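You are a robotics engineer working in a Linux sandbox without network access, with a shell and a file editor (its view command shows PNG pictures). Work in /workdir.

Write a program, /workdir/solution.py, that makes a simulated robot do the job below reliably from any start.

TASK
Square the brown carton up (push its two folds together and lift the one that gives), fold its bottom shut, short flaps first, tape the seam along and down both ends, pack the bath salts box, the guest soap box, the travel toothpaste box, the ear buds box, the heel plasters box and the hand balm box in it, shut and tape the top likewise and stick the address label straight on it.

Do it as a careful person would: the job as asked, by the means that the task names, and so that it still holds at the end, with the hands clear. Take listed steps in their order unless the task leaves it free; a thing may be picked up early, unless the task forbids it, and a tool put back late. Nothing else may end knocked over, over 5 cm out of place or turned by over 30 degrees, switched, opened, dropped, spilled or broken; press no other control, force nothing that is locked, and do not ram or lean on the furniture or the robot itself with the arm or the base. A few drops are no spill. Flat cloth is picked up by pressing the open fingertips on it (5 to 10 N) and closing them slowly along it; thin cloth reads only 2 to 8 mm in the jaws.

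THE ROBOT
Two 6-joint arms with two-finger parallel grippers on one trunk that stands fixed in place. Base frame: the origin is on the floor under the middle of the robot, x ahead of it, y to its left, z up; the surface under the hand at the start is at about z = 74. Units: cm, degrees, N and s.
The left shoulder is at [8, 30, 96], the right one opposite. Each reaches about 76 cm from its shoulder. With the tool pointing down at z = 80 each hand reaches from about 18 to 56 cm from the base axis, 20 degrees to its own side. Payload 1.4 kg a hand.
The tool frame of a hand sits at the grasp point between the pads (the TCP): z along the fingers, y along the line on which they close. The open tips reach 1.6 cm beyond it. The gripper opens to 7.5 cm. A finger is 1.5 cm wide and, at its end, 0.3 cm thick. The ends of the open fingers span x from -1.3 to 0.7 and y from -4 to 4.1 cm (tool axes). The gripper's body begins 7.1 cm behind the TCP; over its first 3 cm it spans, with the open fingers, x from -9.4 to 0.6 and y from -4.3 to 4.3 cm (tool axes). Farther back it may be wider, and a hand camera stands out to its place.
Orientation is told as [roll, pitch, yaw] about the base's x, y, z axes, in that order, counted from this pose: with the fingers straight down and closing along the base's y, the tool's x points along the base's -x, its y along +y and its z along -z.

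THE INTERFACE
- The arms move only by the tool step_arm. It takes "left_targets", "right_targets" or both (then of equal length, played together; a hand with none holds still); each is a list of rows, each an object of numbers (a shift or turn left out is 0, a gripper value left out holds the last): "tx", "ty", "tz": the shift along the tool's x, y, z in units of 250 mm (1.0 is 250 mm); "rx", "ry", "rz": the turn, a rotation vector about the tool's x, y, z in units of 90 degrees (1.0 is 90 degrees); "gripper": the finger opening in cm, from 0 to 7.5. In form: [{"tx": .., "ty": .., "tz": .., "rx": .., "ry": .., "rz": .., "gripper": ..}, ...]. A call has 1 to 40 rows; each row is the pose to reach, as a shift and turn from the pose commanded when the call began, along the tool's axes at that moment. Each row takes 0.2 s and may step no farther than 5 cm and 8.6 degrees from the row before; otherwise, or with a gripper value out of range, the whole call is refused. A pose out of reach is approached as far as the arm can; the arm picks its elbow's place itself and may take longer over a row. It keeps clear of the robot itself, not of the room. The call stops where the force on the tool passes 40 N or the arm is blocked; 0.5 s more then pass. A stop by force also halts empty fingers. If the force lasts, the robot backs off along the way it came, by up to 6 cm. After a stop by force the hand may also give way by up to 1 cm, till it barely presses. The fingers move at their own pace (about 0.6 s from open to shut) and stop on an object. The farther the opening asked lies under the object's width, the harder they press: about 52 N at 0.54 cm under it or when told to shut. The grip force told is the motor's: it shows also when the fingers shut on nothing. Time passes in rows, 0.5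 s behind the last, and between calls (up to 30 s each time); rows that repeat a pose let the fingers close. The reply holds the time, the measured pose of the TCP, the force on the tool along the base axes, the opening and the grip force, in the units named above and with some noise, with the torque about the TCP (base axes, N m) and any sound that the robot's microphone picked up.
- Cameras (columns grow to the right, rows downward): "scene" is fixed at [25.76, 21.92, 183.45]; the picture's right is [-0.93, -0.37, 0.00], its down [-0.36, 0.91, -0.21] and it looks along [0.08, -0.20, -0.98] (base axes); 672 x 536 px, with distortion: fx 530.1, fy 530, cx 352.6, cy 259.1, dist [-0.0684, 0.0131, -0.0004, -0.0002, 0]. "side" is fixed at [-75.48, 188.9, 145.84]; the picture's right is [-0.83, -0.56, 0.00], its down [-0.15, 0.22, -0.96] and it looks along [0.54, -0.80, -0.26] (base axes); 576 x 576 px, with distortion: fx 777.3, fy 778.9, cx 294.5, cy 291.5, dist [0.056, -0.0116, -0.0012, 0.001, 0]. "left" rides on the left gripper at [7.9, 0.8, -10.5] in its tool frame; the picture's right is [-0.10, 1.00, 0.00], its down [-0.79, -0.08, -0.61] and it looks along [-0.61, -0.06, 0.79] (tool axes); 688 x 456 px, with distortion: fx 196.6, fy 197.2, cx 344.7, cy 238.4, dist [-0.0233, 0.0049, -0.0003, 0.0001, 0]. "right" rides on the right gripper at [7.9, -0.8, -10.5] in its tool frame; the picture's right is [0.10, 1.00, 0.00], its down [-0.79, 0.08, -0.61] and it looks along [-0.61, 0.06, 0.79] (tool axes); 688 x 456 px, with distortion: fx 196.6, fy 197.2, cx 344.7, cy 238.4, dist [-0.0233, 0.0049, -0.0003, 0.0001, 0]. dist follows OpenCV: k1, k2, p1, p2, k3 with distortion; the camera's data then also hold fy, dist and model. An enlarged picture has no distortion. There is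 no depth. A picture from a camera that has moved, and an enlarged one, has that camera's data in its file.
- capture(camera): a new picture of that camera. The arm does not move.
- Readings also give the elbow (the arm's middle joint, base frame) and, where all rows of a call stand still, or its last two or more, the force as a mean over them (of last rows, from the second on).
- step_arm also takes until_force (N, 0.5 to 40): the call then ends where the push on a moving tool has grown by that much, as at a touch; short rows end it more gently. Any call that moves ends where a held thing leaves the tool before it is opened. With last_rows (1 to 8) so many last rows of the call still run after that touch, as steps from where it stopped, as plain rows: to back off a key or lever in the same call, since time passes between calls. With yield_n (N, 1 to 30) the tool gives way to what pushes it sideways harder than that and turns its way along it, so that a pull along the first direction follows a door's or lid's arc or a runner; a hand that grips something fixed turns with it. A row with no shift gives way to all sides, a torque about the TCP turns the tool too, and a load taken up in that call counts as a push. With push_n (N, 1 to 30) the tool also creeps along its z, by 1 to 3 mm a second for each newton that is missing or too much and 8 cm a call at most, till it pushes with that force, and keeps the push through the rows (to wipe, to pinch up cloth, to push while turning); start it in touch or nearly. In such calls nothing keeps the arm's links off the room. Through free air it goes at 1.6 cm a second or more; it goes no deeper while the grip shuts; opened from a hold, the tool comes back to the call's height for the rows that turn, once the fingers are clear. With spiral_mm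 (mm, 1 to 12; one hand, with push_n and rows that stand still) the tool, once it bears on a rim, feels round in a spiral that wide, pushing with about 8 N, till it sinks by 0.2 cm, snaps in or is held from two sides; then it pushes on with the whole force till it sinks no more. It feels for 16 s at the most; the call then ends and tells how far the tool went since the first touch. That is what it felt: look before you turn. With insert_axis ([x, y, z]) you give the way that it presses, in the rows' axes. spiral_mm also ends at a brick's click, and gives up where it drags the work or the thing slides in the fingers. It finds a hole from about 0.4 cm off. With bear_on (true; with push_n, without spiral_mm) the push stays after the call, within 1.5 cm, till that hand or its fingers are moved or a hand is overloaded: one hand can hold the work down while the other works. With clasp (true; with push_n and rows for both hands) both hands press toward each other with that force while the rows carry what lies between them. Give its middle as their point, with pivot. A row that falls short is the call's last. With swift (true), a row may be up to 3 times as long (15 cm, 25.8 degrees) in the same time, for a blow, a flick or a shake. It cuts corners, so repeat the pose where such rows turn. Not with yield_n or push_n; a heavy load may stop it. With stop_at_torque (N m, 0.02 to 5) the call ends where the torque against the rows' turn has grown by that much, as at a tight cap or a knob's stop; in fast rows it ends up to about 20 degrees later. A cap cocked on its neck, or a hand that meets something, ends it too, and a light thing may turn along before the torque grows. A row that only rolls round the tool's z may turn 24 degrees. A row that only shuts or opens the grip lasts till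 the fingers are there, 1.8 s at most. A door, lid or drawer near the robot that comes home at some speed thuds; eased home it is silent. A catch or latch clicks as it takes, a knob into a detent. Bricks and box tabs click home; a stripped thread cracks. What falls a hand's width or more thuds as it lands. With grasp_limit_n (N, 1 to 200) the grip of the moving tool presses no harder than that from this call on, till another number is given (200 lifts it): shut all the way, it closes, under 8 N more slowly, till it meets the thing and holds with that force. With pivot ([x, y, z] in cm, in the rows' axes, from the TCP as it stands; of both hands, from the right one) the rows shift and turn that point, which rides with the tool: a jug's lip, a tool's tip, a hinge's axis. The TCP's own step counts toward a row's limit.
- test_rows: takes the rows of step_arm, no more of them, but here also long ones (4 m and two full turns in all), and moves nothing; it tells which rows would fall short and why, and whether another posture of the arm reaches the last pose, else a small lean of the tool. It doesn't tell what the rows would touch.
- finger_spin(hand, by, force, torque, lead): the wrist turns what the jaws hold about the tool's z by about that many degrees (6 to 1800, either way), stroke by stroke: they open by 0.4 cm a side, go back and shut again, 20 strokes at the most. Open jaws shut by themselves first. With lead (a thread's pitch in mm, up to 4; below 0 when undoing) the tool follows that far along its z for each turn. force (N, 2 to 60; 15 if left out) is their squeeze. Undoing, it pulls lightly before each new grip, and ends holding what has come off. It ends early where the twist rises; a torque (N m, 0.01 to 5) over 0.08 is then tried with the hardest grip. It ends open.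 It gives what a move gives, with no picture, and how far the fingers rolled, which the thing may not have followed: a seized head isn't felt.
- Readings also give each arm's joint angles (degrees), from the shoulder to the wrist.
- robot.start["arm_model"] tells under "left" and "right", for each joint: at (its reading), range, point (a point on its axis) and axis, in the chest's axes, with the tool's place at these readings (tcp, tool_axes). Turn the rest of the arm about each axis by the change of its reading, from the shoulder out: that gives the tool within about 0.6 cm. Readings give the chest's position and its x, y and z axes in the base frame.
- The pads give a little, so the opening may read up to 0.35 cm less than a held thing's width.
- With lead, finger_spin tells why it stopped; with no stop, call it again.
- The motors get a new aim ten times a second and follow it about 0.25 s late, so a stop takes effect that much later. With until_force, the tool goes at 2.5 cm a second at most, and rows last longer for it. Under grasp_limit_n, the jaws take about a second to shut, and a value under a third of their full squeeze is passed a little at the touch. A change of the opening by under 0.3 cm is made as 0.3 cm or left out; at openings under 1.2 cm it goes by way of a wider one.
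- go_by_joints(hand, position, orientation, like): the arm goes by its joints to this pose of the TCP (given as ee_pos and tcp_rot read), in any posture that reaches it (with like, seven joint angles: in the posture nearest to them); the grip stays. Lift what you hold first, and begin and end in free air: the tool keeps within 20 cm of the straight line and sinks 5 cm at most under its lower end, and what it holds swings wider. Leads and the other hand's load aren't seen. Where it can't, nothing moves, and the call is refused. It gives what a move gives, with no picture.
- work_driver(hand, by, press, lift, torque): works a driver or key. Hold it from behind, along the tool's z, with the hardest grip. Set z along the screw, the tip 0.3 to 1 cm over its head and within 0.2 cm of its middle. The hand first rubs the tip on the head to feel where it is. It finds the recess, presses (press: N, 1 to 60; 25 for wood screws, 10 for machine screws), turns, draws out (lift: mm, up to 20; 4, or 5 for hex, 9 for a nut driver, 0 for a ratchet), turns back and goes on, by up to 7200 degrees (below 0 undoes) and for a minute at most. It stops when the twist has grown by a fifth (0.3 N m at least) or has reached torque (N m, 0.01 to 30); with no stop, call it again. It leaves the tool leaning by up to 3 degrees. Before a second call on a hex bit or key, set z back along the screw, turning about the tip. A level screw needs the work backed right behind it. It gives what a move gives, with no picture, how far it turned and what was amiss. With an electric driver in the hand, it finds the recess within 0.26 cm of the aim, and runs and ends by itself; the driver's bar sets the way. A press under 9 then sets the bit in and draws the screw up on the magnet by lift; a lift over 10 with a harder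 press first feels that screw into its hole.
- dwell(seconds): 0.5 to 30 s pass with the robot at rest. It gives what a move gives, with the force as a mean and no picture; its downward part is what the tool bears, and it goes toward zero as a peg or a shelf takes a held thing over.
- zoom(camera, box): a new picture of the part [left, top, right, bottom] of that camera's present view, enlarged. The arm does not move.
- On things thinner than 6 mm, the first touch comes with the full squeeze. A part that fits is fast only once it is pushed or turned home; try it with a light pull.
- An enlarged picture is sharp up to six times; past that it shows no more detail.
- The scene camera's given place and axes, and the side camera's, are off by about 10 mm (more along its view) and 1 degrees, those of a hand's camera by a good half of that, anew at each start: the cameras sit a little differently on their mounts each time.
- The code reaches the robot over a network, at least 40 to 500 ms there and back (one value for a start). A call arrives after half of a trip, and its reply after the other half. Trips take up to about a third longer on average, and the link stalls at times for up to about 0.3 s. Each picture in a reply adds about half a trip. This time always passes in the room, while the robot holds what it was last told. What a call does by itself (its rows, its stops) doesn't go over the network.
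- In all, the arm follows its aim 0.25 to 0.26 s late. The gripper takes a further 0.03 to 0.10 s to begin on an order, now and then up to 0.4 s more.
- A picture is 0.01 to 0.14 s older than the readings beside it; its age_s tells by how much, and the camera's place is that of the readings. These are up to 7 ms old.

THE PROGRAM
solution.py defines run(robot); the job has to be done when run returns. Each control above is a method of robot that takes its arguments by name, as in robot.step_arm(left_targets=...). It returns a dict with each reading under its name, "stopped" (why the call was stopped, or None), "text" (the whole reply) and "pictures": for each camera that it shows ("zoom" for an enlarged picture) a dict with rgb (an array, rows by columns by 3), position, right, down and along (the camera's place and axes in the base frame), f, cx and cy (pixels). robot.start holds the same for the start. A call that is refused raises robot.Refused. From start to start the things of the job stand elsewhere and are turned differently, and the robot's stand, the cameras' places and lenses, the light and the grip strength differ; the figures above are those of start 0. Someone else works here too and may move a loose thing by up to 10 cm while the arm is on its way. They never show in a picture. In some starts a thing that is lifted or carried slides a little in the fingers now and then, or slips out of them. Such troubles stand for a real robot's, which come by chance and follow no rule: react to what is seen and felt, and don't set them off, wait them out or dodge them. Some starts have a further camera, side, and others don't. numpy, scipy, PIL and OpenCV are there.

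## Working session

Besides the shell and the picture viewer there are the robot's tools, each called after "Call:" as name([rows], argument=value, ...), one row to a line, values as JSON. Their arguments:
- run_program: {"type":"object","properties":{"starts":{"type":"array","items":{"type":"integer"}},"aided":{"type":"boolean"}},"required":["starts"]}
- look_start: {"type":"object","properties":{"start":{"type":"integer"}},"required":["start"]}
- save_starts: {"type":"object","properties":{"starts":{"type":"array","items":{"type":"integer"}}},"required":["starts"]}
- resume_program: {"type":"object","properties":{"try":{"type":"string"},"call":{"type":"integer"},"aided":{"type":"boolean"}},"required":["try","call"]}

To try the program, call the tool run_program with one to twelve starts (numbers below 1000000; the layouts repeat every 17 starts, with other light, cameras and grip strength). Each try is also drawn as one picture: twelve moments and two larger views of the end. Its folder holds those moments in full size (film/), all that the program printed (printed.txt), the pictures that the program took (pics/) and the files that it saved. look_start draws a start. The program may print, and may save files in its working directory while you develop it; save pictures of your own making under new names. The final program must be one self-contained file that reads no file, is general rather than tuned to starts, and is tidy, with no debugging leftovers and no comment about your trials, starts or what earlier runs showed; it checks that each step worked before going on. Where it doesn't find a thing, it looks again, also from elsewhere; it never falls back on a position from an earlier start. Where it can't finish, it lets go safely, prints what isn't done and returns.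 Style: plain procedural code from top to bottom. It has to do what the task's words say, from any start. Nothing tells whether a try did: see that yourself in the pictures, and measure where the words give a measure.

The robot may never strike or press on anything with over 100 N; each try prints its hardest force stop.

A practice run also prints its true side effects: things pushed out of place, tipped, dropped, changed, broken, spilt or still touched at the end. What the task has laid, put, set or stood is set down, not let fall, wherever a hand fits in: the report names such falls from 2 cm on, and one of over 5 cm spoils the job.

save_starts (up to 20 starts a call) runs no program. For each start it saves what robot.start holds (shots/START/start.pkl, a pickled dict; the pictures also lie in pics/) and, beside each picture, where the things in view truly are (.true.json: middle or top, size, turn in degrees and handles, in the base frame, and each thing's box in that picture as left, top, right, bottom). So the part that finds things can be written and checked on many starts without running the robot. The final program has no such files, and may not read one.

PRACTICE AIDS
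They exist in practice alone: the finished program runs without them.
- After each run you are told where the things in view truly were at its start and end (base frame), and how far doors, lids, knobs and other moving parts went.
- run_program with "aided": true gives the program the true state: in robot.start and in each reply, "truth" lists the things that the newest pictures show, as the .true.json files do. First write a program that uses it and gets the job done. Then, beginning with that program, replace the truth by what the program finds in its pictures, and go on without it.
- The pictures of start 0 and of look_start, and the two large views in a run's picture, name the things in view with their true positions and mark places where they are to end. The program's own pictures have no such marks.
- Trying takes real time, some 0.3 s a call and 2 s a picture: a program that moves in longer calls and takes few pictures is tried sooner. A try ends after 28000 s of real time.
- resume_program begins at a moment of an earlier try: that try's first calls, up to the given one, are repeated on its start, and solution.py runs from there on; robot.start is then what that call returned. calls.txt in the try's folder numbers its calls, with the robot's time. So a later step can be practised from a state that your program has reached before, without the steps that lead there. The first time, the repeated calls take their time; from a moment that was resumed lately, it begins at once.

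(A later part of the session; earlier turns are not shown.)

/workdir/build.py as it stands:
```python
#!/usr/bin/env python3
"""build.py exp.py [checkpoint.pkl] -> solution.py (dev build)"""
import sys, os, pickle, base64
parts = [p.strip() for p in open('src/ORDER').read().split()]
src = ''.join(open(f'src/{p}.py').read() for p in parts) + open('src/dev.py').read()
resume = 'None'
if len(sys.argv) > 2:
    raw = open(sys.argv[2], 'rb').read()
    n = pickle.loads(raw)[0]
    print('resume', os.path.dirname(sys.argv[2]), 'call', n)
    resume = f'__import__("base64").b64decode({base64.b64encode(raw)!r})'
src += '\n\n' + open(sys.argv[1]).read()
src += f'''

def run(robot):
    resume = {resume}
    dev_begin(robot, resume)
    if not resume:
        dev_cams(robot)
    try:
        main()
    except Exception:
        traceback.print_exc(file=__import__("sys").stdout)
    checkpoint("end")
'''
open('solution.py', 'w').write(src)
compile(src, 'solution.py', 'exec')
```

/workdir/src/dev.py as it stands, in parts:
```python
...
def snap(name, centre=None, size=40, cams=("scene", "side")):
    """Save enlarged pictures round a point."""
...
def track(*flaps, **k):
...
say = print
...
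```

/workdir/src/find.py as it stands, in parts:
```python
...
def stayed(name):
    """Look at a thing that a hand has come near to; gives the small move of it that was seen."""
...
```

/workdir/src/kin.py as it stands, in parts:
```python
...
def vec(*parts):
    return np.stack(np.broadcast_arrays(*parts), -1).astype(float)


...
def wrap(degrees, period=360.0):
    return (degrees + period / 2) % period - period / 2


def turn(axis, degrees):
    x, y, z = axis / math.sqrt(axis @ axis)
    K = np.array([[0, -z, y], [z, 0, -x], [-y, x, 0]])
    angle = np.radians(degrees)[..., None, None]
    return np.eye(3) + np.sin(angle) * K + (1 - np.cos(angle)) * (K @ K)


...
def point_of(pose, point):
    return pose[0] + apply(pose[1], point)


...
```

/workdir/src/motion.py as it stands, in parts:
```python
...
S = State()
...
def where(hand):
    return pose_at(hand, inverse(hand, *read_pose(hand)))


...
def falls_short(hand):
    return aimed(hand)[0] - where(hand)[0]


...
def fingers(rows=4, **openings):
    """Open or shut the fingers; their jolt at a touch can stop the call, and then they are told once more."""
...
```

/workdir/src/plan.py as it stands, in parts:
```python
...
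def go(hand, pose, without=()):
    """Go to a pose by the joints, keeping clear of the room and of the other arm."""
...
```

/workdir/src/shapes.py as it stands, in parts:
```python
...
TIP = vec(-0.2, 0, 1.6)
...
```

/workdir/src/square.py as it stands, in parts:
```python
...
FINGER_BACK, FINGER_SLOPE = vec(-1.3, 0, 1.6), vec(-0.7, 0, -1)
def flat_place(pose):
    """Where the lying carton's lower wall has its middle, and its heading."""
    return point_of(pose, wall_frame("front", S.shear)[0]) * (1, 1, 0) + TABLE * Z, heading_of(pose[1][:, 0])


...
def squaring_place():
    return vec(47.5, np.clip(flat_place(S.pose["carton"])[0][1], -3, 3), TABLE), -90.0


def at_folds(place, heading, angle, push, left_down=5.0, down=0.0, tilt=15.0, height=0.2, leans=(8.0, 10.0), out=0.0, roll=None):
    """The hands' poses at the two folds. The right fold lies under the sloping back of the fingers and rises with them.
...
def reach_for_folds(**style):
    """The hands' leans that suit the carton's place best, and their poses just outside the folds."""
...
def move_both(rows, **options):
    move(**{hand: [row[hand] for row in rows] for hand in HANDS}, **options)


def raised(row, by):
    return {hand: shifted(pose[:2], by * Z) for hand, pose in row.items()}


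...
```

```bash
cd /workdir && awk '/^ *\[call (1[4-9])[0-9] |^(1[4-9])[0-9] /' runs/117_start51/log.txt | grep -v SEEN | cut -c1-200 | head -40; for s in 55 35; do echo $s; grep -E "^[0-9]+ (slid|9|12|20|28|36|40) th=|folds" runs/117_start$s/log.txt | cut -c1-70 | head -40 | sed -E 's/^[0-9]+ //; s/ th=/:/; s/  +/ /' | tr '\n' '|'; echo; done
```

```text
141 TRACK true [43.7 -1.9 74.6] hd -59 up [ 0. -1. -0.] th 2  | prior (0.1,-0.1,-0.0) hd -0.1 sh 0  | seen (-0.0,-0.0,0.2) hd -0.2 sh 1  0.88
144 folds left 8.0 1.2
144 folds right 8.0 1.8
150 TRACK true [43.7 -1.9 74.6] hd -59 up [-0. -1. -0.] th 2  | prior (-0.0,-0.0,0.2) hd -0.2 sh 1  | seen (-0.0,-0.0,0.1) hd -0.1 sh 1  0.96
150 folds left 8.0 1.2
150 folds right 8.0 1.7
152 slid th=2.0  [41.1, 7.1, 74.2] -71.0 0
153 9 th=2.0  [41.1, 6.6, 74.2] -72.0 0
154 9 th=2.0  [41.2, 6.4, 74.2] -72.0 0
155 9 th=2.0  [41.2, 6.4, 74.2] -72.0 0
156 12 th=2.0  [41.2, 6.4, 74.2] -72.0 0
157 20 th=2.0  [41.2, 6.4, 74.2] -72.0 0
158 28 th=2.0  [41.2, 6.4, 74.2] -72.0 0
159 36 th=2.0  [41.2, 6.4, 74.2] -72.0 0
160 40 th=2.0  [41.2, 6.4, 74.2] -72.0 0
168 TRACK true [45.2  5.4 74.6] hd -69 up [ 0. -1.  0.] th 2  | prior (2.3,-9.7,1.3) hd -20.8 sh 10  | seen (0.2,-0.3,-0.1) hd 0.2 sh -3  0.68
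173 shift bath salts box left [1.5 1.5 0.4] (hd 3 lean 30 q [ 1.  1. -0.]) (hd 9 lean 30 q [-2.  1. -0.]) [44. 36. 76.]
176 seen from left 80.4 [ 0.3 -0.2 -0.2] 0.8
178 gap 5.1 5.2 [0.1 0.1 0. ]
190 faces guest soap box [3.3 3.9 5.4 2.6 7.8 4.6] [8.2 5.2 3. ]
191 shift guest soap box left [1.5 1.5 0.3] (hd 174 lean 12 q [44.  1. -0.]) (hd -175 lean 12 q [39.  1. -0.]) [28.  32.  75.5]
194 seen from left 78.7 [ 0.2 -0.1 -0.2] 0.3
196 gap 5.2 5.2 [ 0.2 -0.   0.1]
55
folds left 8.0 2.5|folds right 38.0 2.5|folds left 8.0 2.5|folds right 38.0 2.5|slid:2.0 [41.4, 4.4, 74.2] -74.0 0|9:2.0 [41.3, 4.8, 74.2] -76.0 0|9:2.0 [40.8, 6.8, 74.2] -78.0 0|9:2.0 [40.5, 8.2, 74.2] -78.0 0|12:2.0 [40.4, 8.4, 74.2] -78.0 0|20:2.0 [40.4, 8.4, 74.2] -78.0 0|28:2.0 [40.4, 8.4, 74.2] -78.0 0|36:2.0 [40.4, 8.4, 74.2] -78.0 0|40:2.0 [40.4, 8.5, 74.2] -78.0 0|folds left 38.0 2.3|folds right 8.0 2.5|folds left 44.0 2.5|folds right 8.0 2.5|TROUBLE Trouble('a move was stopped') @ square_up:1895 > pry_open:|folds left 8.0 1.8|folds right 8.0 2.5|folds left 26.0 2.4|folds right 8.0 2.5|slid:2.0 [47.0, 4.1, 74.2] -88.0 0|9:2.0 [46.8, 4.0, 74.5] -89.0 1|9:2.0 [46.8, 4.0, 74.5] -89.0 1|9:2.0 [46.8, 4.0, 74.5] -89.0 1|12:2.0 [46.8, 3.9, 74.6] -90.0 2|20:2.0 [46.8, 4.0, 75.1] -90.0 4|28:2.0 [46.8, 4.0, 75.5] -90.0 7|36:2.0 [46.8, 4.1, 76.0] -89.0 9|40:2.0 [46.9, 4.1, 76.2] -89.0 10|folds left 8.0 2.5|folds right 8.0 2.5|folds left 8.0 2.5|folds right 8.0 2.5|slid:2.0 [47.0, 3.4, 74.2] -89.0 0|9:2.0 [46.9, 3.3, 74.4] -90.0 1|9:2.0 [46.9, 3.3, 74.4] -91.0 1|9:2.0 [47.0, 3.3, 74.4] -91.0 1|12:6.2 [47.0, 3.3, 74.2] -91.0 0|
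35
folds left 8.0 2.5|folds right 8.0 2.5|folds left 8.0 2.5|folds right 8.0 2.5|slid:2.0 [48.0, 3.8, 74.2] -90.0 0|9:2.0 [47.7, 3.7, 74.5] -91.0 1|9:2.0 [47.7, 3.7, 74.5] -92.0 1|9:2.0 [47.6, 3.7, 74.5] -92.0 1|12:2.0 [47.5, 3.6, 74.5] -93.0 1|20:2.0 [47.3, 3.7, 74.9] -93.0 3|28:2.0 [47.3, 3.7, 75.4] -94.0 6|36:2.0 [47.2, 3.7, 75.8] -94.0 8|40:2.0 [47.2, 3.8, 76.0] -94.0 9|folds left 8.0 2.5|folds right 8.0 2.5|folds left 8.0 2.5|folds right 8.0 2.5|slid:2.0 [47.6, 3.8, 74.2] -90.0 0|9:2.0 [47.4, 3.7, 74.3] -91.0 0|9:2.0 [47.3, 3.6, 74.4] -92.0 1|9:2.0 [47.3, 3.6, 74.3] -92.0 1|12:2.0 [47.2, 3.6, 74.4] -92.0 1|20:2.0 [47.0, 3.6, 74.8] -93.0 3|28:2.0 [46.9, 3.7, 75.2] -94.0 5|36:2.0 [47.0, 3.7, 75.6] -94.0 7|40:2.0 [47.0, 3.7, 75.9] -93.0 9|folds left 8.0 2.5|folds right 8.0 2.5|folds left 8.0 2.5|folds right 8.0 2.5|slid:2.0 [47.4, 3.5, 74.2] -90.0 0|9:2.0 [47.3, 3.5, 74.4] -91.0 1|9:2.0 [47.3, 3.5, 74.4] -91.0 1|9:2.0 [47.3, 3.5, 74.4] -91.0 1|12:2.0 [47.2, 3.4, 74.5] -91.0 2|20:2.1 [47.1, 3.4, 74.9] -92.0 4|28:21.1 [47.1, 3.4, 74.2] -92.0 0|36:28.4 [47.1, 3.4, 74.2] -92.0 0|40:28.8 [47.1, 3.4, 74.2] -92.0 0|folds left 8.0 2.5|
```

```bash
cd /workdir && cat > exp/sl.py <<'E'
def tips(tag, place, heading):
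    snap(f'{S.robot.n:04d}', vec(42,3,74), 44, ('scene',))
    c=S.robot.truth['brown carton']; C=np.array(c['centre']); A=turn(Z,c['yaw'])
    l=point_of(where('left'),TIP+3.75*Y); r=point_of(where('right'),FINGER_BACK+0.6*FINGER_SLOPE)
    say(tag,c['centre'],c['yaw'],'L',((l-C)@A).round(1),'lag',falls_short('left').round(1),np.array(S.now['left_ft_force']).round(0),'R',((r-C)@A).round(1),'lag',falls_short('right').round(1),np.array(S.now['right_ft_force']).round(0))
def main():
    style=dict(roll=38,tilt=12)
    track()
    fingers(left=7.5, right=0)
    for hand, pose in raised(reach_for_folds(**style)[1], 4).items():
        go(hand, pose)
    stayed("carton")
    (place, heading), target = flat_place(S.pose["carton"]), squaring_place()
    leans, outside = reach_for_folds(**style)
    move_both([raised(outside, 3), outside], step=0.8, hold=1)
    tips('down',place,heading)
    for t, push in ((0, 0), (0, 6), (0, 11), (0.25, 11), (0.5, 11), (0.75, 11), (1, 11)):
        move_both([at_folds(place + t * (target[0] - place), heading + t * wrap(target[1] - heading), S.shear, push * (1 - S.shear / 100),
                        leans=leans + t * ((8, 10) - leans), **style)], step=0.9, swing=3.0)
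        tips((t,push),place,heading)
E
python3 build.py exp/sl.py runs/117_start51/ck_03.pkl
```

```text
resume runs/117_start51 call 138
```

Call:
resume_program(try="runs/117_start51", call=138, aided=true)

```text
start 51: the program ran to its end; ended at 367 s after 26 calls; force stops 0; side effects: parcel is still touched; parcel left is still touched; parcel back is still touched; picture: runs/119_start51/film.png
truly, at the start (base frame, cm): brown carton middle [39.8, 4.5, 74.2], turned -59.0 degrees; bath salts box middle [43.3, 26.3, 76.0], turned -60.0 degrees; brown carton inside top [36.0, 2.2, 81.8], turned -59.0 degrees; guest soap box middle [31.6, 27.5, 75.5], turned -6.0 degrees; travel toothpaste box middle [60.0, 16.1, 75.4], turned -26.0 degrees; ear buds box middle [63.2, 4.4, 75.9], turned 141.0 degrees; heel plasters box middle [38.9, 44.4, 75.2], turned 6.0 degrees; hand balm box middle [27.3, -25.2, 76.0], turned 65.0 degrees; address label middle [63.1, 33.4, 81.5], turned -91.0 degrees; brown carton left bottom flap middle [30.7, 3.1, 74.8], turned to 0.0 degrees (shut 90.0, open 0.0); brown carton front bottom flap middle [32.2, -0.1, 74.2], turned to 0.0 degrees (shut 90.0, open 0.0); brown carton left wall middle [38.0, 7.5, 74.8], turned to 2.0 degrees (shut 90.0, open 0.0); brown carton back bottom flap middle [40.0, -12.9, 75.1], turned to 0.0 degrees (shut 90.0, open 0.0); brown carton left top flap middle [45.3, 11.9, 74.8], turned to 0.0 degrees (shut 90.0, open 0.0); brown carton back wall middle [47.6, -8.3, 75.1], turned to 178.0 degrees (shut 90.0, open 0.0); brown carton front top flap middle [47.4, 9.1, 74.2], turned to 0.0 degrees (shut 90.0, open 0.0)
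truly, at the end (base frame, cm): brown carton middle [45.4, 2.8, 74.2], turned -83.0 degrees; bath salts box middle [47.1, 31.9, 76.0], turned 3.0 degrees; brown carton inside top [41.0, 2.3, 81.8], turned -83.0 degrees; guest soap box middle [31.6, 27.5, 75.5], turned -6.0 degrees; travel toothpaste box middle [55.5, 47.7, 75.4], turned 20.0 degrees; ear buds box middle [63.1, 20.1, 75.9], turned 170.0 degrees; heel plasters box middle [38.9, 44.4, 75.2], turned 6.0 degrees; hand balm box middle [27.3, -25.2, 76.0], turned 65.0 degrees; address label middle [63.1, 33.4, 81.5], turned -91.0 degrees; brown carton left wall middle [45.0, 6.3, 74.8], turned to 2.0 degrees (shut 90.0, open 0.0); brown carton right wall middle [47.6, -15.6, 74.4], turned to 2.0 degrees (shut 90.0, open 0.0); brown carton left top flap middle [53.5, 7.3, 74.8], turned to 0.0 degrees (shut 90.0, open 0.0); brown carton left bottom flap middle [36.6, 5.3, 74.8], turned to 0.0 degrees (shut 90.0, open 0.0); brown carton right bottom flap middle [39.2, -16.6, 74.4], turned to -0.0 degrees (shut 90.0, open 0.0); brown carton back wall middle [47.2, -12.1, 75.1], turned to 178.0 degrees (shut 90.0, open 0.0); brown carton right top flap middle [56.0, -14.6, 74.4], turned to -0.0 degrees (shut 90.0, open 0.0)
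truly, parts that move: brown carton left bottom flap turns from 90 (shut) to 0 (open) degrees: 0 at the start, 0 to 0 on the way, 0 at the end; brown carton front bottom flap turns from 90 (shut) to 0 (open) degrees: 0 at the start, 0 to 0 on the way, 0 at the end; brown carton left wall turns from 90 (shut) to 0 (open) degrees: 2 at the start, 2 to 2 on the way, 2 at the end; brown carton back bottom flap turns from 90 (shut) to 0 (open) degrees: 0 at the start, 0 to 0 on the way, 0 at the end; brown carton left top flap turns from 90 (shut) to 0 (open) degrees: 0 at the start, 0 to 0 on the way, 0 at the end; brown carton back wall turns from 90 (shut) to 0 (open) degrees: 178 at the start, 178 to 178 on the way, 178 at the end; brown carton front top flap turns from 90 (shut) to 0 (open) degrees: 0 at the start, 0 to 0 on the way, 0 at the end; brown carton back top flap turns from 90 (shut) to 0 (open) degrees: 0 at the start, 0 to 0 on the way, 0 at the end
down [39.8, 4.5, 74.2] -59.0 L [-13.5  -0.6  -0.2] lag [ 0.9 -0.4  0.3] [-5.  3. 12.] R [27.7  0.2  1. ] lag [-0.  -0.  -0.2] [-0. -0.  2.]
(0, 0) [39.8, 4.5, 74.2] -59.0 L [-13.4  -0.7  -0.2] lag [ 1.5 -1.6  0.4] [-8. 11. 19.] R [26.9  0.2  0.7] lag [-0.5  0.7  0. ] [ 7.  1. -2.]
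(0, 6) [39.8, 4.6, 74.2] -59.0 L [-13.1  -0.7  -0.1] lag [ 1.3 -1.5  0.2] [-11.  14.  14.] R [25.2 -0.   0.8] lag [ 0.5 -0.8  0.1] [ 2. -4.  2.]
(0, 11) [39.8, 4.6, 74.2] -59.0 L [-10.5  -0.    0.3] lag [-0.2  0.3 -0.3] [-7.  7.  5.] R [25.  -0.   0.8] lag [ 0.7 -1.   0.1] [ 2. -8.  4.]
(0.25, 11) [40.6, 4.2, 74.2] -63.0 L [-10.5  -0.    0.1] lag [ 1.4  0.5 -0.1] [-10.   8.   7.] R [25.1  0.1  0.9] lag [ 0.  -1.7 -0. ] [ 8. -6.  1.]
(0.5, 11) [41.9, 3.7, 74.2] -69.0 L [-10.6   0.1   0.1] lag [ 2.2  0.7 -0.1] [-11.   8.   7.] R [25.1  0.1  1. ] lag [-0.4 -1.6 -0.1] [12. -6. -2.]
(0.75, 11) [43.4, 3.2, 74.2] -75.0 L [-10.6   0.1   0.1] lag [ 2.9  0.8 -0.1] [-12.   8.   7.] R [25.  -0.1  1.1] lag [-0.7 -1.4 -0.2] [ 8. -7. -1.]
(1, 11) [45.4, 2.8, 74.2] -83.0 L [-10.5   0.2   0.1] lag [ 2.8  0.8 -0.1] [-12.  10.   7.] R [25.  -0.1  1.1] lag [-0.9 -1.  -0.2] [ 5. -7. -0.]
```

```bash
cd /workdir && wc -l src/*.py && cat src/ORDER && cat build.py && cat src/square.py
```

```text
   320 src/dev.py
   418 src/find.py
   292 src/fold.py
   150 src/job.py
   173 src/kin.py
    75 src/label.py
   220 src/motion.py
   314 src/pack.py
   190 src/plan.py
   327 src/see.py
   159 src/shapes.py
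   124 src/square.py
   268 src/tape.py
   177 src/turn.py
  3207 total
kin motion shapes plan see find fold square turn tape pack label job
#!/usr/bin/env python3
"""build.py exp.py [checkpoint.pkl] -> solution.py (dev build)"""
import sys, os, pickle, base64
parts = [p.strip() for p in open('src/ORDER').read().split()]
src = ''.join(open(f'src/{p}.py').read() for p in parts) + open('src/dev.py').read()
resume = 'None'
if len(sys.argv) > 2:
    raw = open(sys.argv[2], 'rb').read()
    n = pickle.loads(raw)[0]
    print('resume', os.path.dirname(sys.argv[2]), 'call', n)
    resume = f'__import__("base64").b64decode({base64.b64encode(raw)!r})'
src += '\n\n' + open(sys.argv[1]).read()
src += f'''

def run(robot):
    resume = {resume}
    dev_begin(robot, resume)
    if not resume:
        dev_cams(robot)
    try:
        main()
    except Exception:
        traceback.print_exc(file=__import__("sys").stdout)
    checkpoint("end")
'''
open('solution.py', 'w').write(src)
compile(src, 'solution.py', 'exec')


# ---------------------------------------------------------------- squaring the carton up

# For each angle between the walls: the push along the diagonal, the pushes down on the left and the right fold, the
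# right fingers' tilt toward the carton, the height of the left fingertips, and how far the carton has slid along.
SQUARING = np.array([(9, 18, 6, 0, 15, 0.2, 0), (15, 20, 6, 0, 15, 0.2, 0), (21, 20, 6, 0, 15, 0.2, 0), (30, 18, 6, 0, 14, 0.2, 0),
                     (50, 11, 4, 0, 10, 0.2, 0), (70, 7, 2, 0, 4, 0.4, 0), (88, 5, 0, 0, 0, 0.9, 1), (105, 4, 0, 2, -5, 0.6, 1),
                     (120, 3, 0, 6, -8, 0.6, 1)])
SPRING_BACK = ((130, 7), (138, 6), (125, 4), (110, 2), (95, 1), (85, 0))
PRYING = ((9, 13), (9, 16), (9, 19), (12, 23), (20, 24), (28, 21), (36, 18), (40, 16))
FINGER_BACK, FINGER_SLOPE = vec(-1.3, 0, 1.6), vec(-0.7, 0, -1)


def flat_place(pose):
    """Where the lying carton's lower wall has its middle, and its heading."""
    return point_of(pose, wall_frame("front", S.shear)[0]) * (1, 1, 0) + TABLE * Z, heading_of(pose[1][:, 0])


def note_flat(place, heading, shear):
    R = flat_axes(heading)
    note_carton((place + WALL / 2 * Z - R @ wall_frame("front", shear)[0], R), shear)


def squaring_place():
    return vec(47.5, np.clip(flat_place(S.pose["carton"])[0][1], -3, 3), TABLE), -90.0


def at_folds(place, heading, angle, push, left_down=5.0, down=0.0, tilt=15.0, height=0.2, leans=(8.0, 10.0), out=0.0, roll=None):
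    """The hands' poses at the two folds. The right fold lies under the sloping back of the fingers and rises with them.

    With a roll, the left hand is open and the edge of its outer pad bears on the lower layer of the card alone."""
    along, frame, (c, s) = toward(heading), turn(Z, heading + 90), cos_sin(angle)
    left = place - (11 + out + 0.35 * s) * along + height * Z
    right = place + (11 + out + 15 * c + 0.35 * s) * along + (15 * s + (0.4 if roll else 0.7)) * Z
    way, up_the_slope = unit(left - right), 0.6 + angle / 40 if roll else 1.4
    left_axes = frame @ (rpy(-roll, 8 - leans[0], 0) if roll else rpy(-30 - max(angle - 60, 0) / 3, -leans[0], 0))
    right_axes = frame @ turn(X, tilt) @ turn(Y, -leans[1] - 0.3 * min(angle, 70)) @ TOOL_DOWN @ turn(Z, -90)
    return {"left": placed(left, left_axes, TIP + 3.75 * bool(roll) * Y, -push * way * (1, 1, 0) - left_down * Z),
            "right": placed(right, right_axes, FINGER_BACK + up_the_slope * FINGER_SLOPE, push * way - down * Z)}


def reach_for_folds(**style):
    """The hands' leans that suit the carton's place best, and their poses just outside the folds."""
    options = np.arange(-22.0, 45, 6)
    leans, outside = [], {}
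    for hand in HANDS:
        poses = [at_folds(*flat_place(S.pose["carton"]), S.shear, 0, 4, leans=(lean, lean), out=1.6, **style)[hand] for lean in options]
        margins = [min(margin(hand, pose[:2], riding(hand), room(*CARTON_PARTS)[1:]), slack(hand, shifted(pose, 4 * Z)) / 6, 2.5) for pose in poses]
        k = np.argmax(margins - abs(options - 8) / 30)
        dbg('folds', hand, options[k], margins[k])
        leans.append(options[k])
        outside[hand] = poses[k]
    return np.array(leans), outside


def move_both(rows, **options):
    move(**{hand: [row[hand] for row in rows] for hand in HANDS}, **options)


def raised(row, by):
    return {hand: shifted(pose[:2], by * Z) for hand, pose in row.items()}


def take_by_folds(**style):
    """Take the lying carton between the fingertips and slide it to where it is squared; gives that place and heading."""
    fingers(left=7.5 * ("roll" in style), right=0)
    for hand, pose in raised(reach_for_folds(**style)[1], 4).items():
        go(hand, pose)
    stayed("carton")
    (place, heading), target = flat_place(S.pose["carton"]), squaring_place()
    leans, outside = reach_for_folds(**style)
    move_both([raised(outside, 3), outside], step=0.8, hold=1)
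    move_both([at_folds(place + t * (target[0] - place), heading + t * wrap(target[1] - heading), S.shear, push * (1 - S.shear / 100),
                        leans=leans + t * ((8, 10) - leans), **style)
               for t, push in ((0, 0), (0, 6), (0, 11), (0.25, 11), (0.5, 11), (0.75, 11), (1, 11))], step=0.9, swing=3.0)
    note_flat(*target, S.shear)
    dbg(fl('slid'))
    return target


def pry_open(roll, tilt, strength):
    """Push the folds of the flat carton together and lift the right one till the carton gapes."""
    place, heading = take_by_folds(roll=roll, tilt=tilt)

    def at(angle, push, down, out=0.0):
        return at_folds(place, heading, angle, push, down, tilt=tilt, out=out, roll=roll)

    for angle, push in PRYING:
        move_both([at(max(angle, S.shear), strength * push, 6)], step=1.0, hold=1)
        dbg(fl(angle))
    rest(3.0)
    move_both([at(28, 6, 3), at(20, 0, 1), at(18, 0, 0, 2.0), raised(at(18, 0, 0, 3.0), 5)], step=1.0)
    note_flat(place, heading, 12.0)


def push_folds_together():
    """Push the folds together, lift the right one and lead it on well past square, since the creases spring back."""
    place, heading = take_by_folds()
    slide = max(place[1] + 3, 0) * toward(heading)
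    rows = [at_folds(place + slid * slide, heading, *stage) for *stage, slid in SQUARING[SQUARING[:, 0] >= S.shear - 3]]
    move_both([row for row in rows for _ in range(2)], step=1.0)
    dbg(fl('pushed'))
    move([shifted(rows[-1]["left"][:2], 14 * unit(Z - toward(heading)))])
    rows = [at_folds(place + slide, heading, angle, 0, 0, down, -8)["right"] for angle, down in SPRING_BACK]
    move(right=[row for row in rows for _ in range(2)] + [shifted(rows[-1][:2], 5 * toward(heading) + 3 * Z)], step=1.0)
    note_flat(place + slide, heading, 88.0)


def square_up():
    track()
    for style in ((38, 12, 1.0), (43, 18, 1.1), (34, 6, 1.2)):
        if S.shear < 55:
            clear_table()
        if S.shear < 14:
            pry_open(*style)
            stand_by(*HANDS)
            track()
        if 5.5 < S.shear < 55:
            clear_table()
            push_folds_together()
            stand_by(*HANDS)
            track()
    require(S.shear >= 55, "the carton stays flat")
```

```bash
cd /workdir && cat src/motion.py && cat src/job.py && cat exp/sl.py
```

```text
# ---------------------------------------------------------------- moving the arms

class State:
    """What the program knows: the robot, its last readings and what has been measured."""


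S = State()


class Trouble(Exception):
    """A step did not work."""


def require(condition, complaint):
    if not condition:
        raise Trouble(complaint)


def begin(robot):
    S.robot = robot
    S.now = robot.start
    S.flaw = {hand: np.zeros(18) for hand in HANDS}
    S.sent = {hand: read_pose(hand) for hand in HANDS}
    S.lead = {hand: np.zeros(6) for hand in HANDS}
    S.unsure, S.packed, S.awkward = set(), set(), set()
    S.goal, S.load, S.held, S.grip, S.carried, S.pose, S.blocks, S.flaps = ({} for _ in range(8))
    S.shear, S.sounds, S.home, S.seen = 2.0, [], None, None


def other(hand):
    return HANDS[hand == "left"]


def read_pose(hand):
    return np.array(S.now[hand + "_ee_pos"], float), rpy(*S.now[hand + "_tcp_rot"])


def sag(q):
    """How far the arm's weight bends the joints beyond their readings."""
    upper, fore, last = np.radians(np.moveaxis(np.cumsum(q[..., 1:4], -1), -1, 0))
    swing = np.radians(q[..., 4])
    return vec(0, 0.49 * np.sin(upper) + 0.37 * np.sin(fore - 0.24), 0, 0.64 * np.sin(last), 0.47 * np.cos(last) * np.sin(swing), 0)


def true_base(hand, flaw):
    """A flaw holds six joint offsets, the camera mount's shift and turn, and the arm base's; the base's told place
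    makes up for most of what the offsets would shift a hand that points down."""
    return arm_base(hand) + flaw[12:15] + 0.43 * (flaw[2] + flaw[3]) * X, from_rotvec(np.radians(flaw[15:18] - 0.9 * Y))


def pose_at(hand, q, flaw=None):
    """Where the tool truly is at these joint readings."""
    flaw = S.flaw[hand] if flaw is None else flaw
    (p, R), (base, tilt) = forward(hand, q + sag(q) + flaw[:6]), true_base(hand, flaw)
    return base + (p - arm_base(hand)) @ tilt.T, tilt @ R


def joints_at(hand, pose):
    """The joint readings that put the tool truly at this pose."""
    base, tilt = true_base(hand, S.flaw[hand])
    q = inverse(hand, arm_base(hand) + (pose[0] - base) @ tilt, tilt.T @ pose[1]) - S.flaw[hand][:6]
    return q - sag(q)


def wrench(push, lever):
    return np.r_[push, np.cross(lever, push) / 100]


def placed(point, R, offset, push=np.zeros(3)):
    """The pose that puts a point riding with the tool at a place, where it exerts a force."""
    return point - R @ offset, R, wrench(push, R @ offset)


def joints_to_send(hand, pose):
    """The joint angles to ask for a true pose; its third part, if any, is a force and torque to exert there."""
    q = joints_at(hand, pose)
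    effort = pose[2] if len(pose) > 2 else np.zeros(6)
    if hand in S.load:
        weight, centre = S.load[hand]
        effort = effort + wrench(weight * Z, pose[1] @ centre)
    return q + np.degrees(jacobian(hand, q) @ effort / JOINT_STIFFNESS)


def joint_slack(q):
    """Degrees left before the nearest joint's end; below zero where a pose is out of reach."""
    return np.minimum(q - JOINT_LOW, JOINT_HIGH - q).min(-1)


def slack(hand, pose):
    return joint_slack(joints_at(hand, pose))


def where(hand):
    return pose_at(hand, inverse(hand, *read_pose(hand)))


def aimed(hand):
    return S.goal.get(hand) or pose_at(hand, inverse(hand, *S.sent[hand]))


def falls_short(hand):
    return aimed(hand)[0] - where(hand)[0]


def gap(hand):
    return S.now[hand + "_finger_gap"]


def between(a, b, t):
    """The pose a fraction t of the way from pose a to pose b."""
    push = sum(share * pose[2] for share, pose in ((1 - t, a), (t, b)) if len(pose) > 2)
    return a[0] + t * (b[0] - a[0]), a[1] @ from_rotvec(t * rotvec(a[1].T @ b[1])), push + np.zeros(6)


def rows_between(pairs, step, swing):
    """How many rows it takes to get from the first to the second pose of all these pairs."""
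    count = max(max(norm(b[0] - a[0]) / step, angle_between(a[1], b[1]) / swing) for a, b in pairs)
    return max(1, math.ceil(count - 1e-6))


def as_row(origin, pose):
    shift = origin[1].T @ (pose[0] - origin[0]) / 25.0
    spin = rotvec(origin[1].T @ pose[1]) / (math.pi / 2)
    return dict(zip(("tx", "ty", "tz", "rx", "ry", "rz"), map(float, (*shift, *spin))))


def move(left=None, right=None, step=2.0, swing=6.0, grip=None, hold=0, **options):
    """Lead the hands through lists of true poses.

    Each joint's aim runs ahead by what its friction would hold it back."""
    paths = {hand: path for hand, path in (("left", left), ("right", right)) if path}
    require(paths and all(slack(hand, pose) > -4 for hand, path in paths.items() for pose in path), "a place is out of reach")
    last = {hand: aimed(hand) for hand in paths}
    joints = {hand: joints_to_send(hand, last[hand]) for hand in paths}
    rows = []
    for k in range(max(len(path) for path in paths.values())):
        goal = {hand: path[min(k, len(path) - 1)] for hand, path in paths.items()}
        count = rows_between([(forward(h, joints[h]), forward(h, joints_to_send(h, goal[h]))) for h in paths], step, swing)
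        for i in range(count):
            rows.append({})
            for hand in paths:
                q = joints_to_send(hand, between(last[hand], goal[hand], (i + 1) / count))
                S.lead[hand] = np.clip(S.lead[hand] + 2 * (q - joints[hand]), -JOINT_LAG, JOINT_LAG)
                joints[hand], rows[-1][hand] = q, forward(hand, q + S.lead[hand])
        last = goal
    S.goal.update(last)
    play(rows + rows[-1:] * hold, grip, **options)


def play(rows, grip=None, **options):
    """Send rows of poses, as the motors read them, in as few calls as they allow."""
    hands, queue, S.sounds = list(rows[0]), [], []
    for before, row in zip([S.sent] + rows, rows):
        count = rows_between([(before[hand], row[hand]) for hand in hands], 4.8, 8.3)
        queue += [{hand: between(before[hand], row[hand], (i + 1) / count)[:2] for hand in hands} for i in range(count)]
    while queue:
        part = list(itertools.takewhile(lambda row: all(angle_between(S.sent[h][1], row[h][1]) < 150 for h in hands), queue[:40]))
        queue = queue[len(part):]
        call = {hand + "_targets": [as_row(S.sent[hand], row[hand]) for row in part] for hand in hands}
        for hand, opening in (grip or {}).items():
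            call[hand + "_targets"][0]["gripper"] = float(opening)
        S.now = S.robot.step_arm(**call, **options)
        S.sounds += re.findall(r"\w+", S.now.get("heard") or "")
        misses = [float(cm) + float(degrees) / 4 for cm, degrees in re.findall(r"short by ([\d.]+) cm and ([\d.]+) deg", S.now["text"])]
        if misses:
            S.unsure.update(hands)
        if S.now["stopped"] or max(misses, default=0) > 2.5:
            for hand in hands:
                way = [S.sent[hand]] + [row[hand] for row in part]
                S.sent[hand] = read_pose(hand) if "the measured one" in S.now["text"] else nearest_on(way, read_pose(hand))
                S.goal.pop(hand, None)
                S.unsure.add(hand)
            raise Trouble("a move was stopped")
        S.sent.update(part[-1])


def reset_aim(hand):
    """After a stop it is not known just where the motors aim; in free air, tell them anew."""
    p, R = S.sent[hand]
    angles = Rotation.from_matrix(R @ TOOL_DOWN).as_euler("xyz", degrees=True)
    try:
        S.now = S.robot.go_by_joints(hand=hand, position=list(map(float, p)), orientation=list(map(float, angles)))
        S.unsure.discard(hand)
    except S.robot.Refused:
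        pass


def nearest_on(path, pose):
    """The pose on a path that lies nearest to the given one."""
    options = [between(a, b, t)[:2] for a, b in zip(path, path[1:]) for t in np.linspace(0, 1, 11)]
    return min(options, key=lambda o: norm(o[0] - pose[0]) + 0.1 * angle_between(o[1], pose[1]))


def fingers(rows=4, **openings):
    """Open or shut the fingers; their jolt at a touch can stop the call, and then they are told once more."""
    options = {key: openings.pop(key) for key in list(openings) if key not in HANDS}
    try:
        play([{hand: S.sent[hand] for hand in openings}] * rows, openings, **options)
    except Trouble:
        play([{hand: S.sent[hand] for hand in openings}] * rows, openings, **options)


def rest(seconds=0.5):
    S.now = S.robot.dwell(seconds=seconds)


def settle(tolerance=0.15, **goals):
    """Make up for what the soft joints fall short of these poses, in free air."""
    for _ in range(3):
        paths = {}
        for hand, goal in goals.items():
            p, R = where(hand)
            if norm(goal[0] - p) > tolerance or angle_between(goal[1], R) > 6 * tolerance:
                sent = aimed(hand)
                paths[hand] = [(sent[0] + 0.7 * (goal[0] - p), from_rotvec(0.7 * rotvec(goal[1] @ R.T)) @ sent[1])]
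        if not paths:
            return
        move(**paths)


# ---------------------------------------------------------------- the job

def keep_watch():
    """Look anew at whatever no longer seems to lie where it was."""
    view = shoot("scene")[0]
    for name in ("gun", *SLOTS):
        if name in S.pose and name not in S.packed:
            quality, in_sight = likeness([without_others(view, name)], name)[:, 0]
            if in_sight > 0.3 and quality < 0.38:
                relocate(name)


def clear_table():
    for _ in range(2):
        keep_watch()
        for name in sorted(SLOTS, key=lambda name: -abs(S.pose[name][0][1] + 7)):
            if in_the_way(name):
                move_aside(name)


def facing_up():
    """1 if the carton's top is up, -1 if its bottom is, 0 if it lies on a wall."""
    return round(S.pose["carton"][1][2, 2])


def stand_upside_down():
    if facing_up() == 0:
        raise_carton("bottom", UPSIDE_DOWN_SPOTS)
        stand_by("left")
        track()
    require(facing_up() == -1, "the carton does not stand on its top")


def set_square():
    carry_by_short_flaps("bottom", spot_pose(UPSIDE_DOWN_SPOTS[0], "bottom"))
    stand_by(*HANDS)
    track()
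    require(abs(S.shear - 90) < 9, "the carton is not square")


def fold_long_flaps(end):
    if not shut_enough(end):
        slide_carton(end, seam_spot(end))
        break_long_flaps(end)
    look_at_flaps(LONG_FACES, end)
    require(shut_enough(end), "the long flaps stand too far open")


def turn_over():
    if facing_up() == -1:
        lay_on_side(LYING_SPOTS)
        stand_by("right")
        track()
    if facing_up() == 0:
        raise_carton("top", UPRIGHT_SPOTS)
        stand_by("left")
        track()
    require(facing_up() == 1, "the carton does not stand upright")
    slide_carton("top", spot_pose(PACKING_SPOT, "top"))


def shut_short_top_flaps():
    for name in SLOTS:
        forget(name)
    fold_short_flaps("top")


def put_label_on():
    if "feeder" not in S.blocks:
        take_label()
    if "left" in S.held:
        stick_label()
    check_label()


STEPS = [("find the things", survey), ("lay the tape gun ready", turn_gun), ("make room", clear_table), ("square the carton up", square_up),
         ("stand the carton on its top", stand_upside_down), ("set the carton square", set_square),
         ("fold the short bottom flaps", fold_short_flaps, "bottom"), ("fold the long bottom flaps", fold_long_flaps, "bottom"),
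         ("tape the bottom", tape_seam, "bottom"), ("turn the carton over", turn_over),
         *((f"pack the {name}", pack_box, name) for name in SLOTS),
         ("fold the short top flaps", shut_short_top_flaps), ("fold the long top flaps", fold_long_flaps, "top"),
         ("tape the top", tape_seam, "top"), ("stick the label on", put_label_on), ("put the tape gun back", return_gun)]


def release(hand):
    """After a mishap: note what has slipped out of a hand, let go of a pinched flap and draw the hand back."""
    if S.held.get(hand, "label") != "label" and gap(hand) < 1.2:
        empty_hand(hand)
        fingers(**{hand: 3.0}, grasp_limit_n=200)
    elif hand not in S.held and S.now[hand + "_grip_force"] > 5 and gap(hand) > 0.1:
        fingers(**{hand: min(gap(hand) + 2.5, 7.5)}, grasp_limit_n=200)
    if clearance(moved(riding(hand), where(hand)), room()) < 2.5:
        draw_back(hand)


def put_back(hand):
    """Set what a hand holds down where it was taken from, and stand by."""
    name = S.held.get(hand)
    if name == "gun":
        lay_gun(S.former[name])
    elif name in SLOTS:
        set_box_down(hand, S.taken_at, S.former[name])
    stand_by(hand)


def take_stock():
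    if S.seen:
        track()
        for name in ("gun", *SLOTS):
            if name not in S.pose and name not in S.packed:
                search(name)
        keep_watch()


def worked(step, *details):
    try:
        step(*details)
        return True
    except Exception as trouble:
        dbg(trouble_text(trouble))
        print(f"Trouble: {trouble}")
        return False


def recover():
    for step, *details in [(rest, 1.0)] + [(step, hand) for step in (release, put_back) for hand in HANDS] + [(take_stock,)]:
        worked(step, *details)


def attempt(step, *details):
    """Do a step; after a mishap, get the hands free, look at things anew and try again."""
    for _ in range(5):
        if worked(step, *details):
            return True
        recover()
    return False


def run(robot):
    begin(robot)
    begin_seeing()
    for k, (_, step, *details) in enumerate(STEPS):
        if not attempt(step, *details):
            print("Not done: " + "; ".join(what for what, *_ in STEPS[k:]))
            if S.home and step is not return_gun:
                attempt(return_gun)
            return
    print("The parcel is packed, taped and labelled.")
def tips(tag, place, heading):
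    snap(f'{S.robot.n:04d}', vec(42,3,74), 44, ('scene',))
    c=S.robot.truth['brown carton']; C=np.array(c['centre']); A=turn(Z,c['yaw'])
    l=point_of(where('left'),TIP+3.75*Y); r=point_of(where('right'),FINGER_BACK+0.6*FINGER_SLOPE)
    say(tag,c['centre'],c['yaw'],'L',((l-C)@A).round(1),'lag',falls_short('left').round(1),np.array(S.now['left_ft_force']).round(0),'R',((r-C)@A).round(1),'lag',falls_short('right').round(1),np.array(S.now['right_ft_force']).round(0))
def main():
    style=dict(roll=38,tilt=12)
    track()
    fingers(left=7.5, right=0)
    for hand, pose in raised(reach_for_folds(**style)[1], 4).items():
        go(hand, pose)
    stayed("carton")
    (place, heading), target = flat_place(S.pose["carton"]), squaring_place()
    leans, outside = reach_for_folds(**style)
    move_both([raised(outside, 3), outside], step=0.8, hold=1)
    tips('down',place,heading)
    for t, push in ((0, 0), (0, 6), (0, 11), (0.25, 11), (0.5, 11), (0.75, 11), (1, 11)):
        move_both([at_folds(place + t * (target[0] - place), heading + t * wrap(target[1] - heading), S.shear, push * (1 - S.shear / 100),
                        leans=leans + t * ((8, 10) - leans), **style)], step=0.9, swing=3.0)
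        tips((t,push),place,heading)
```

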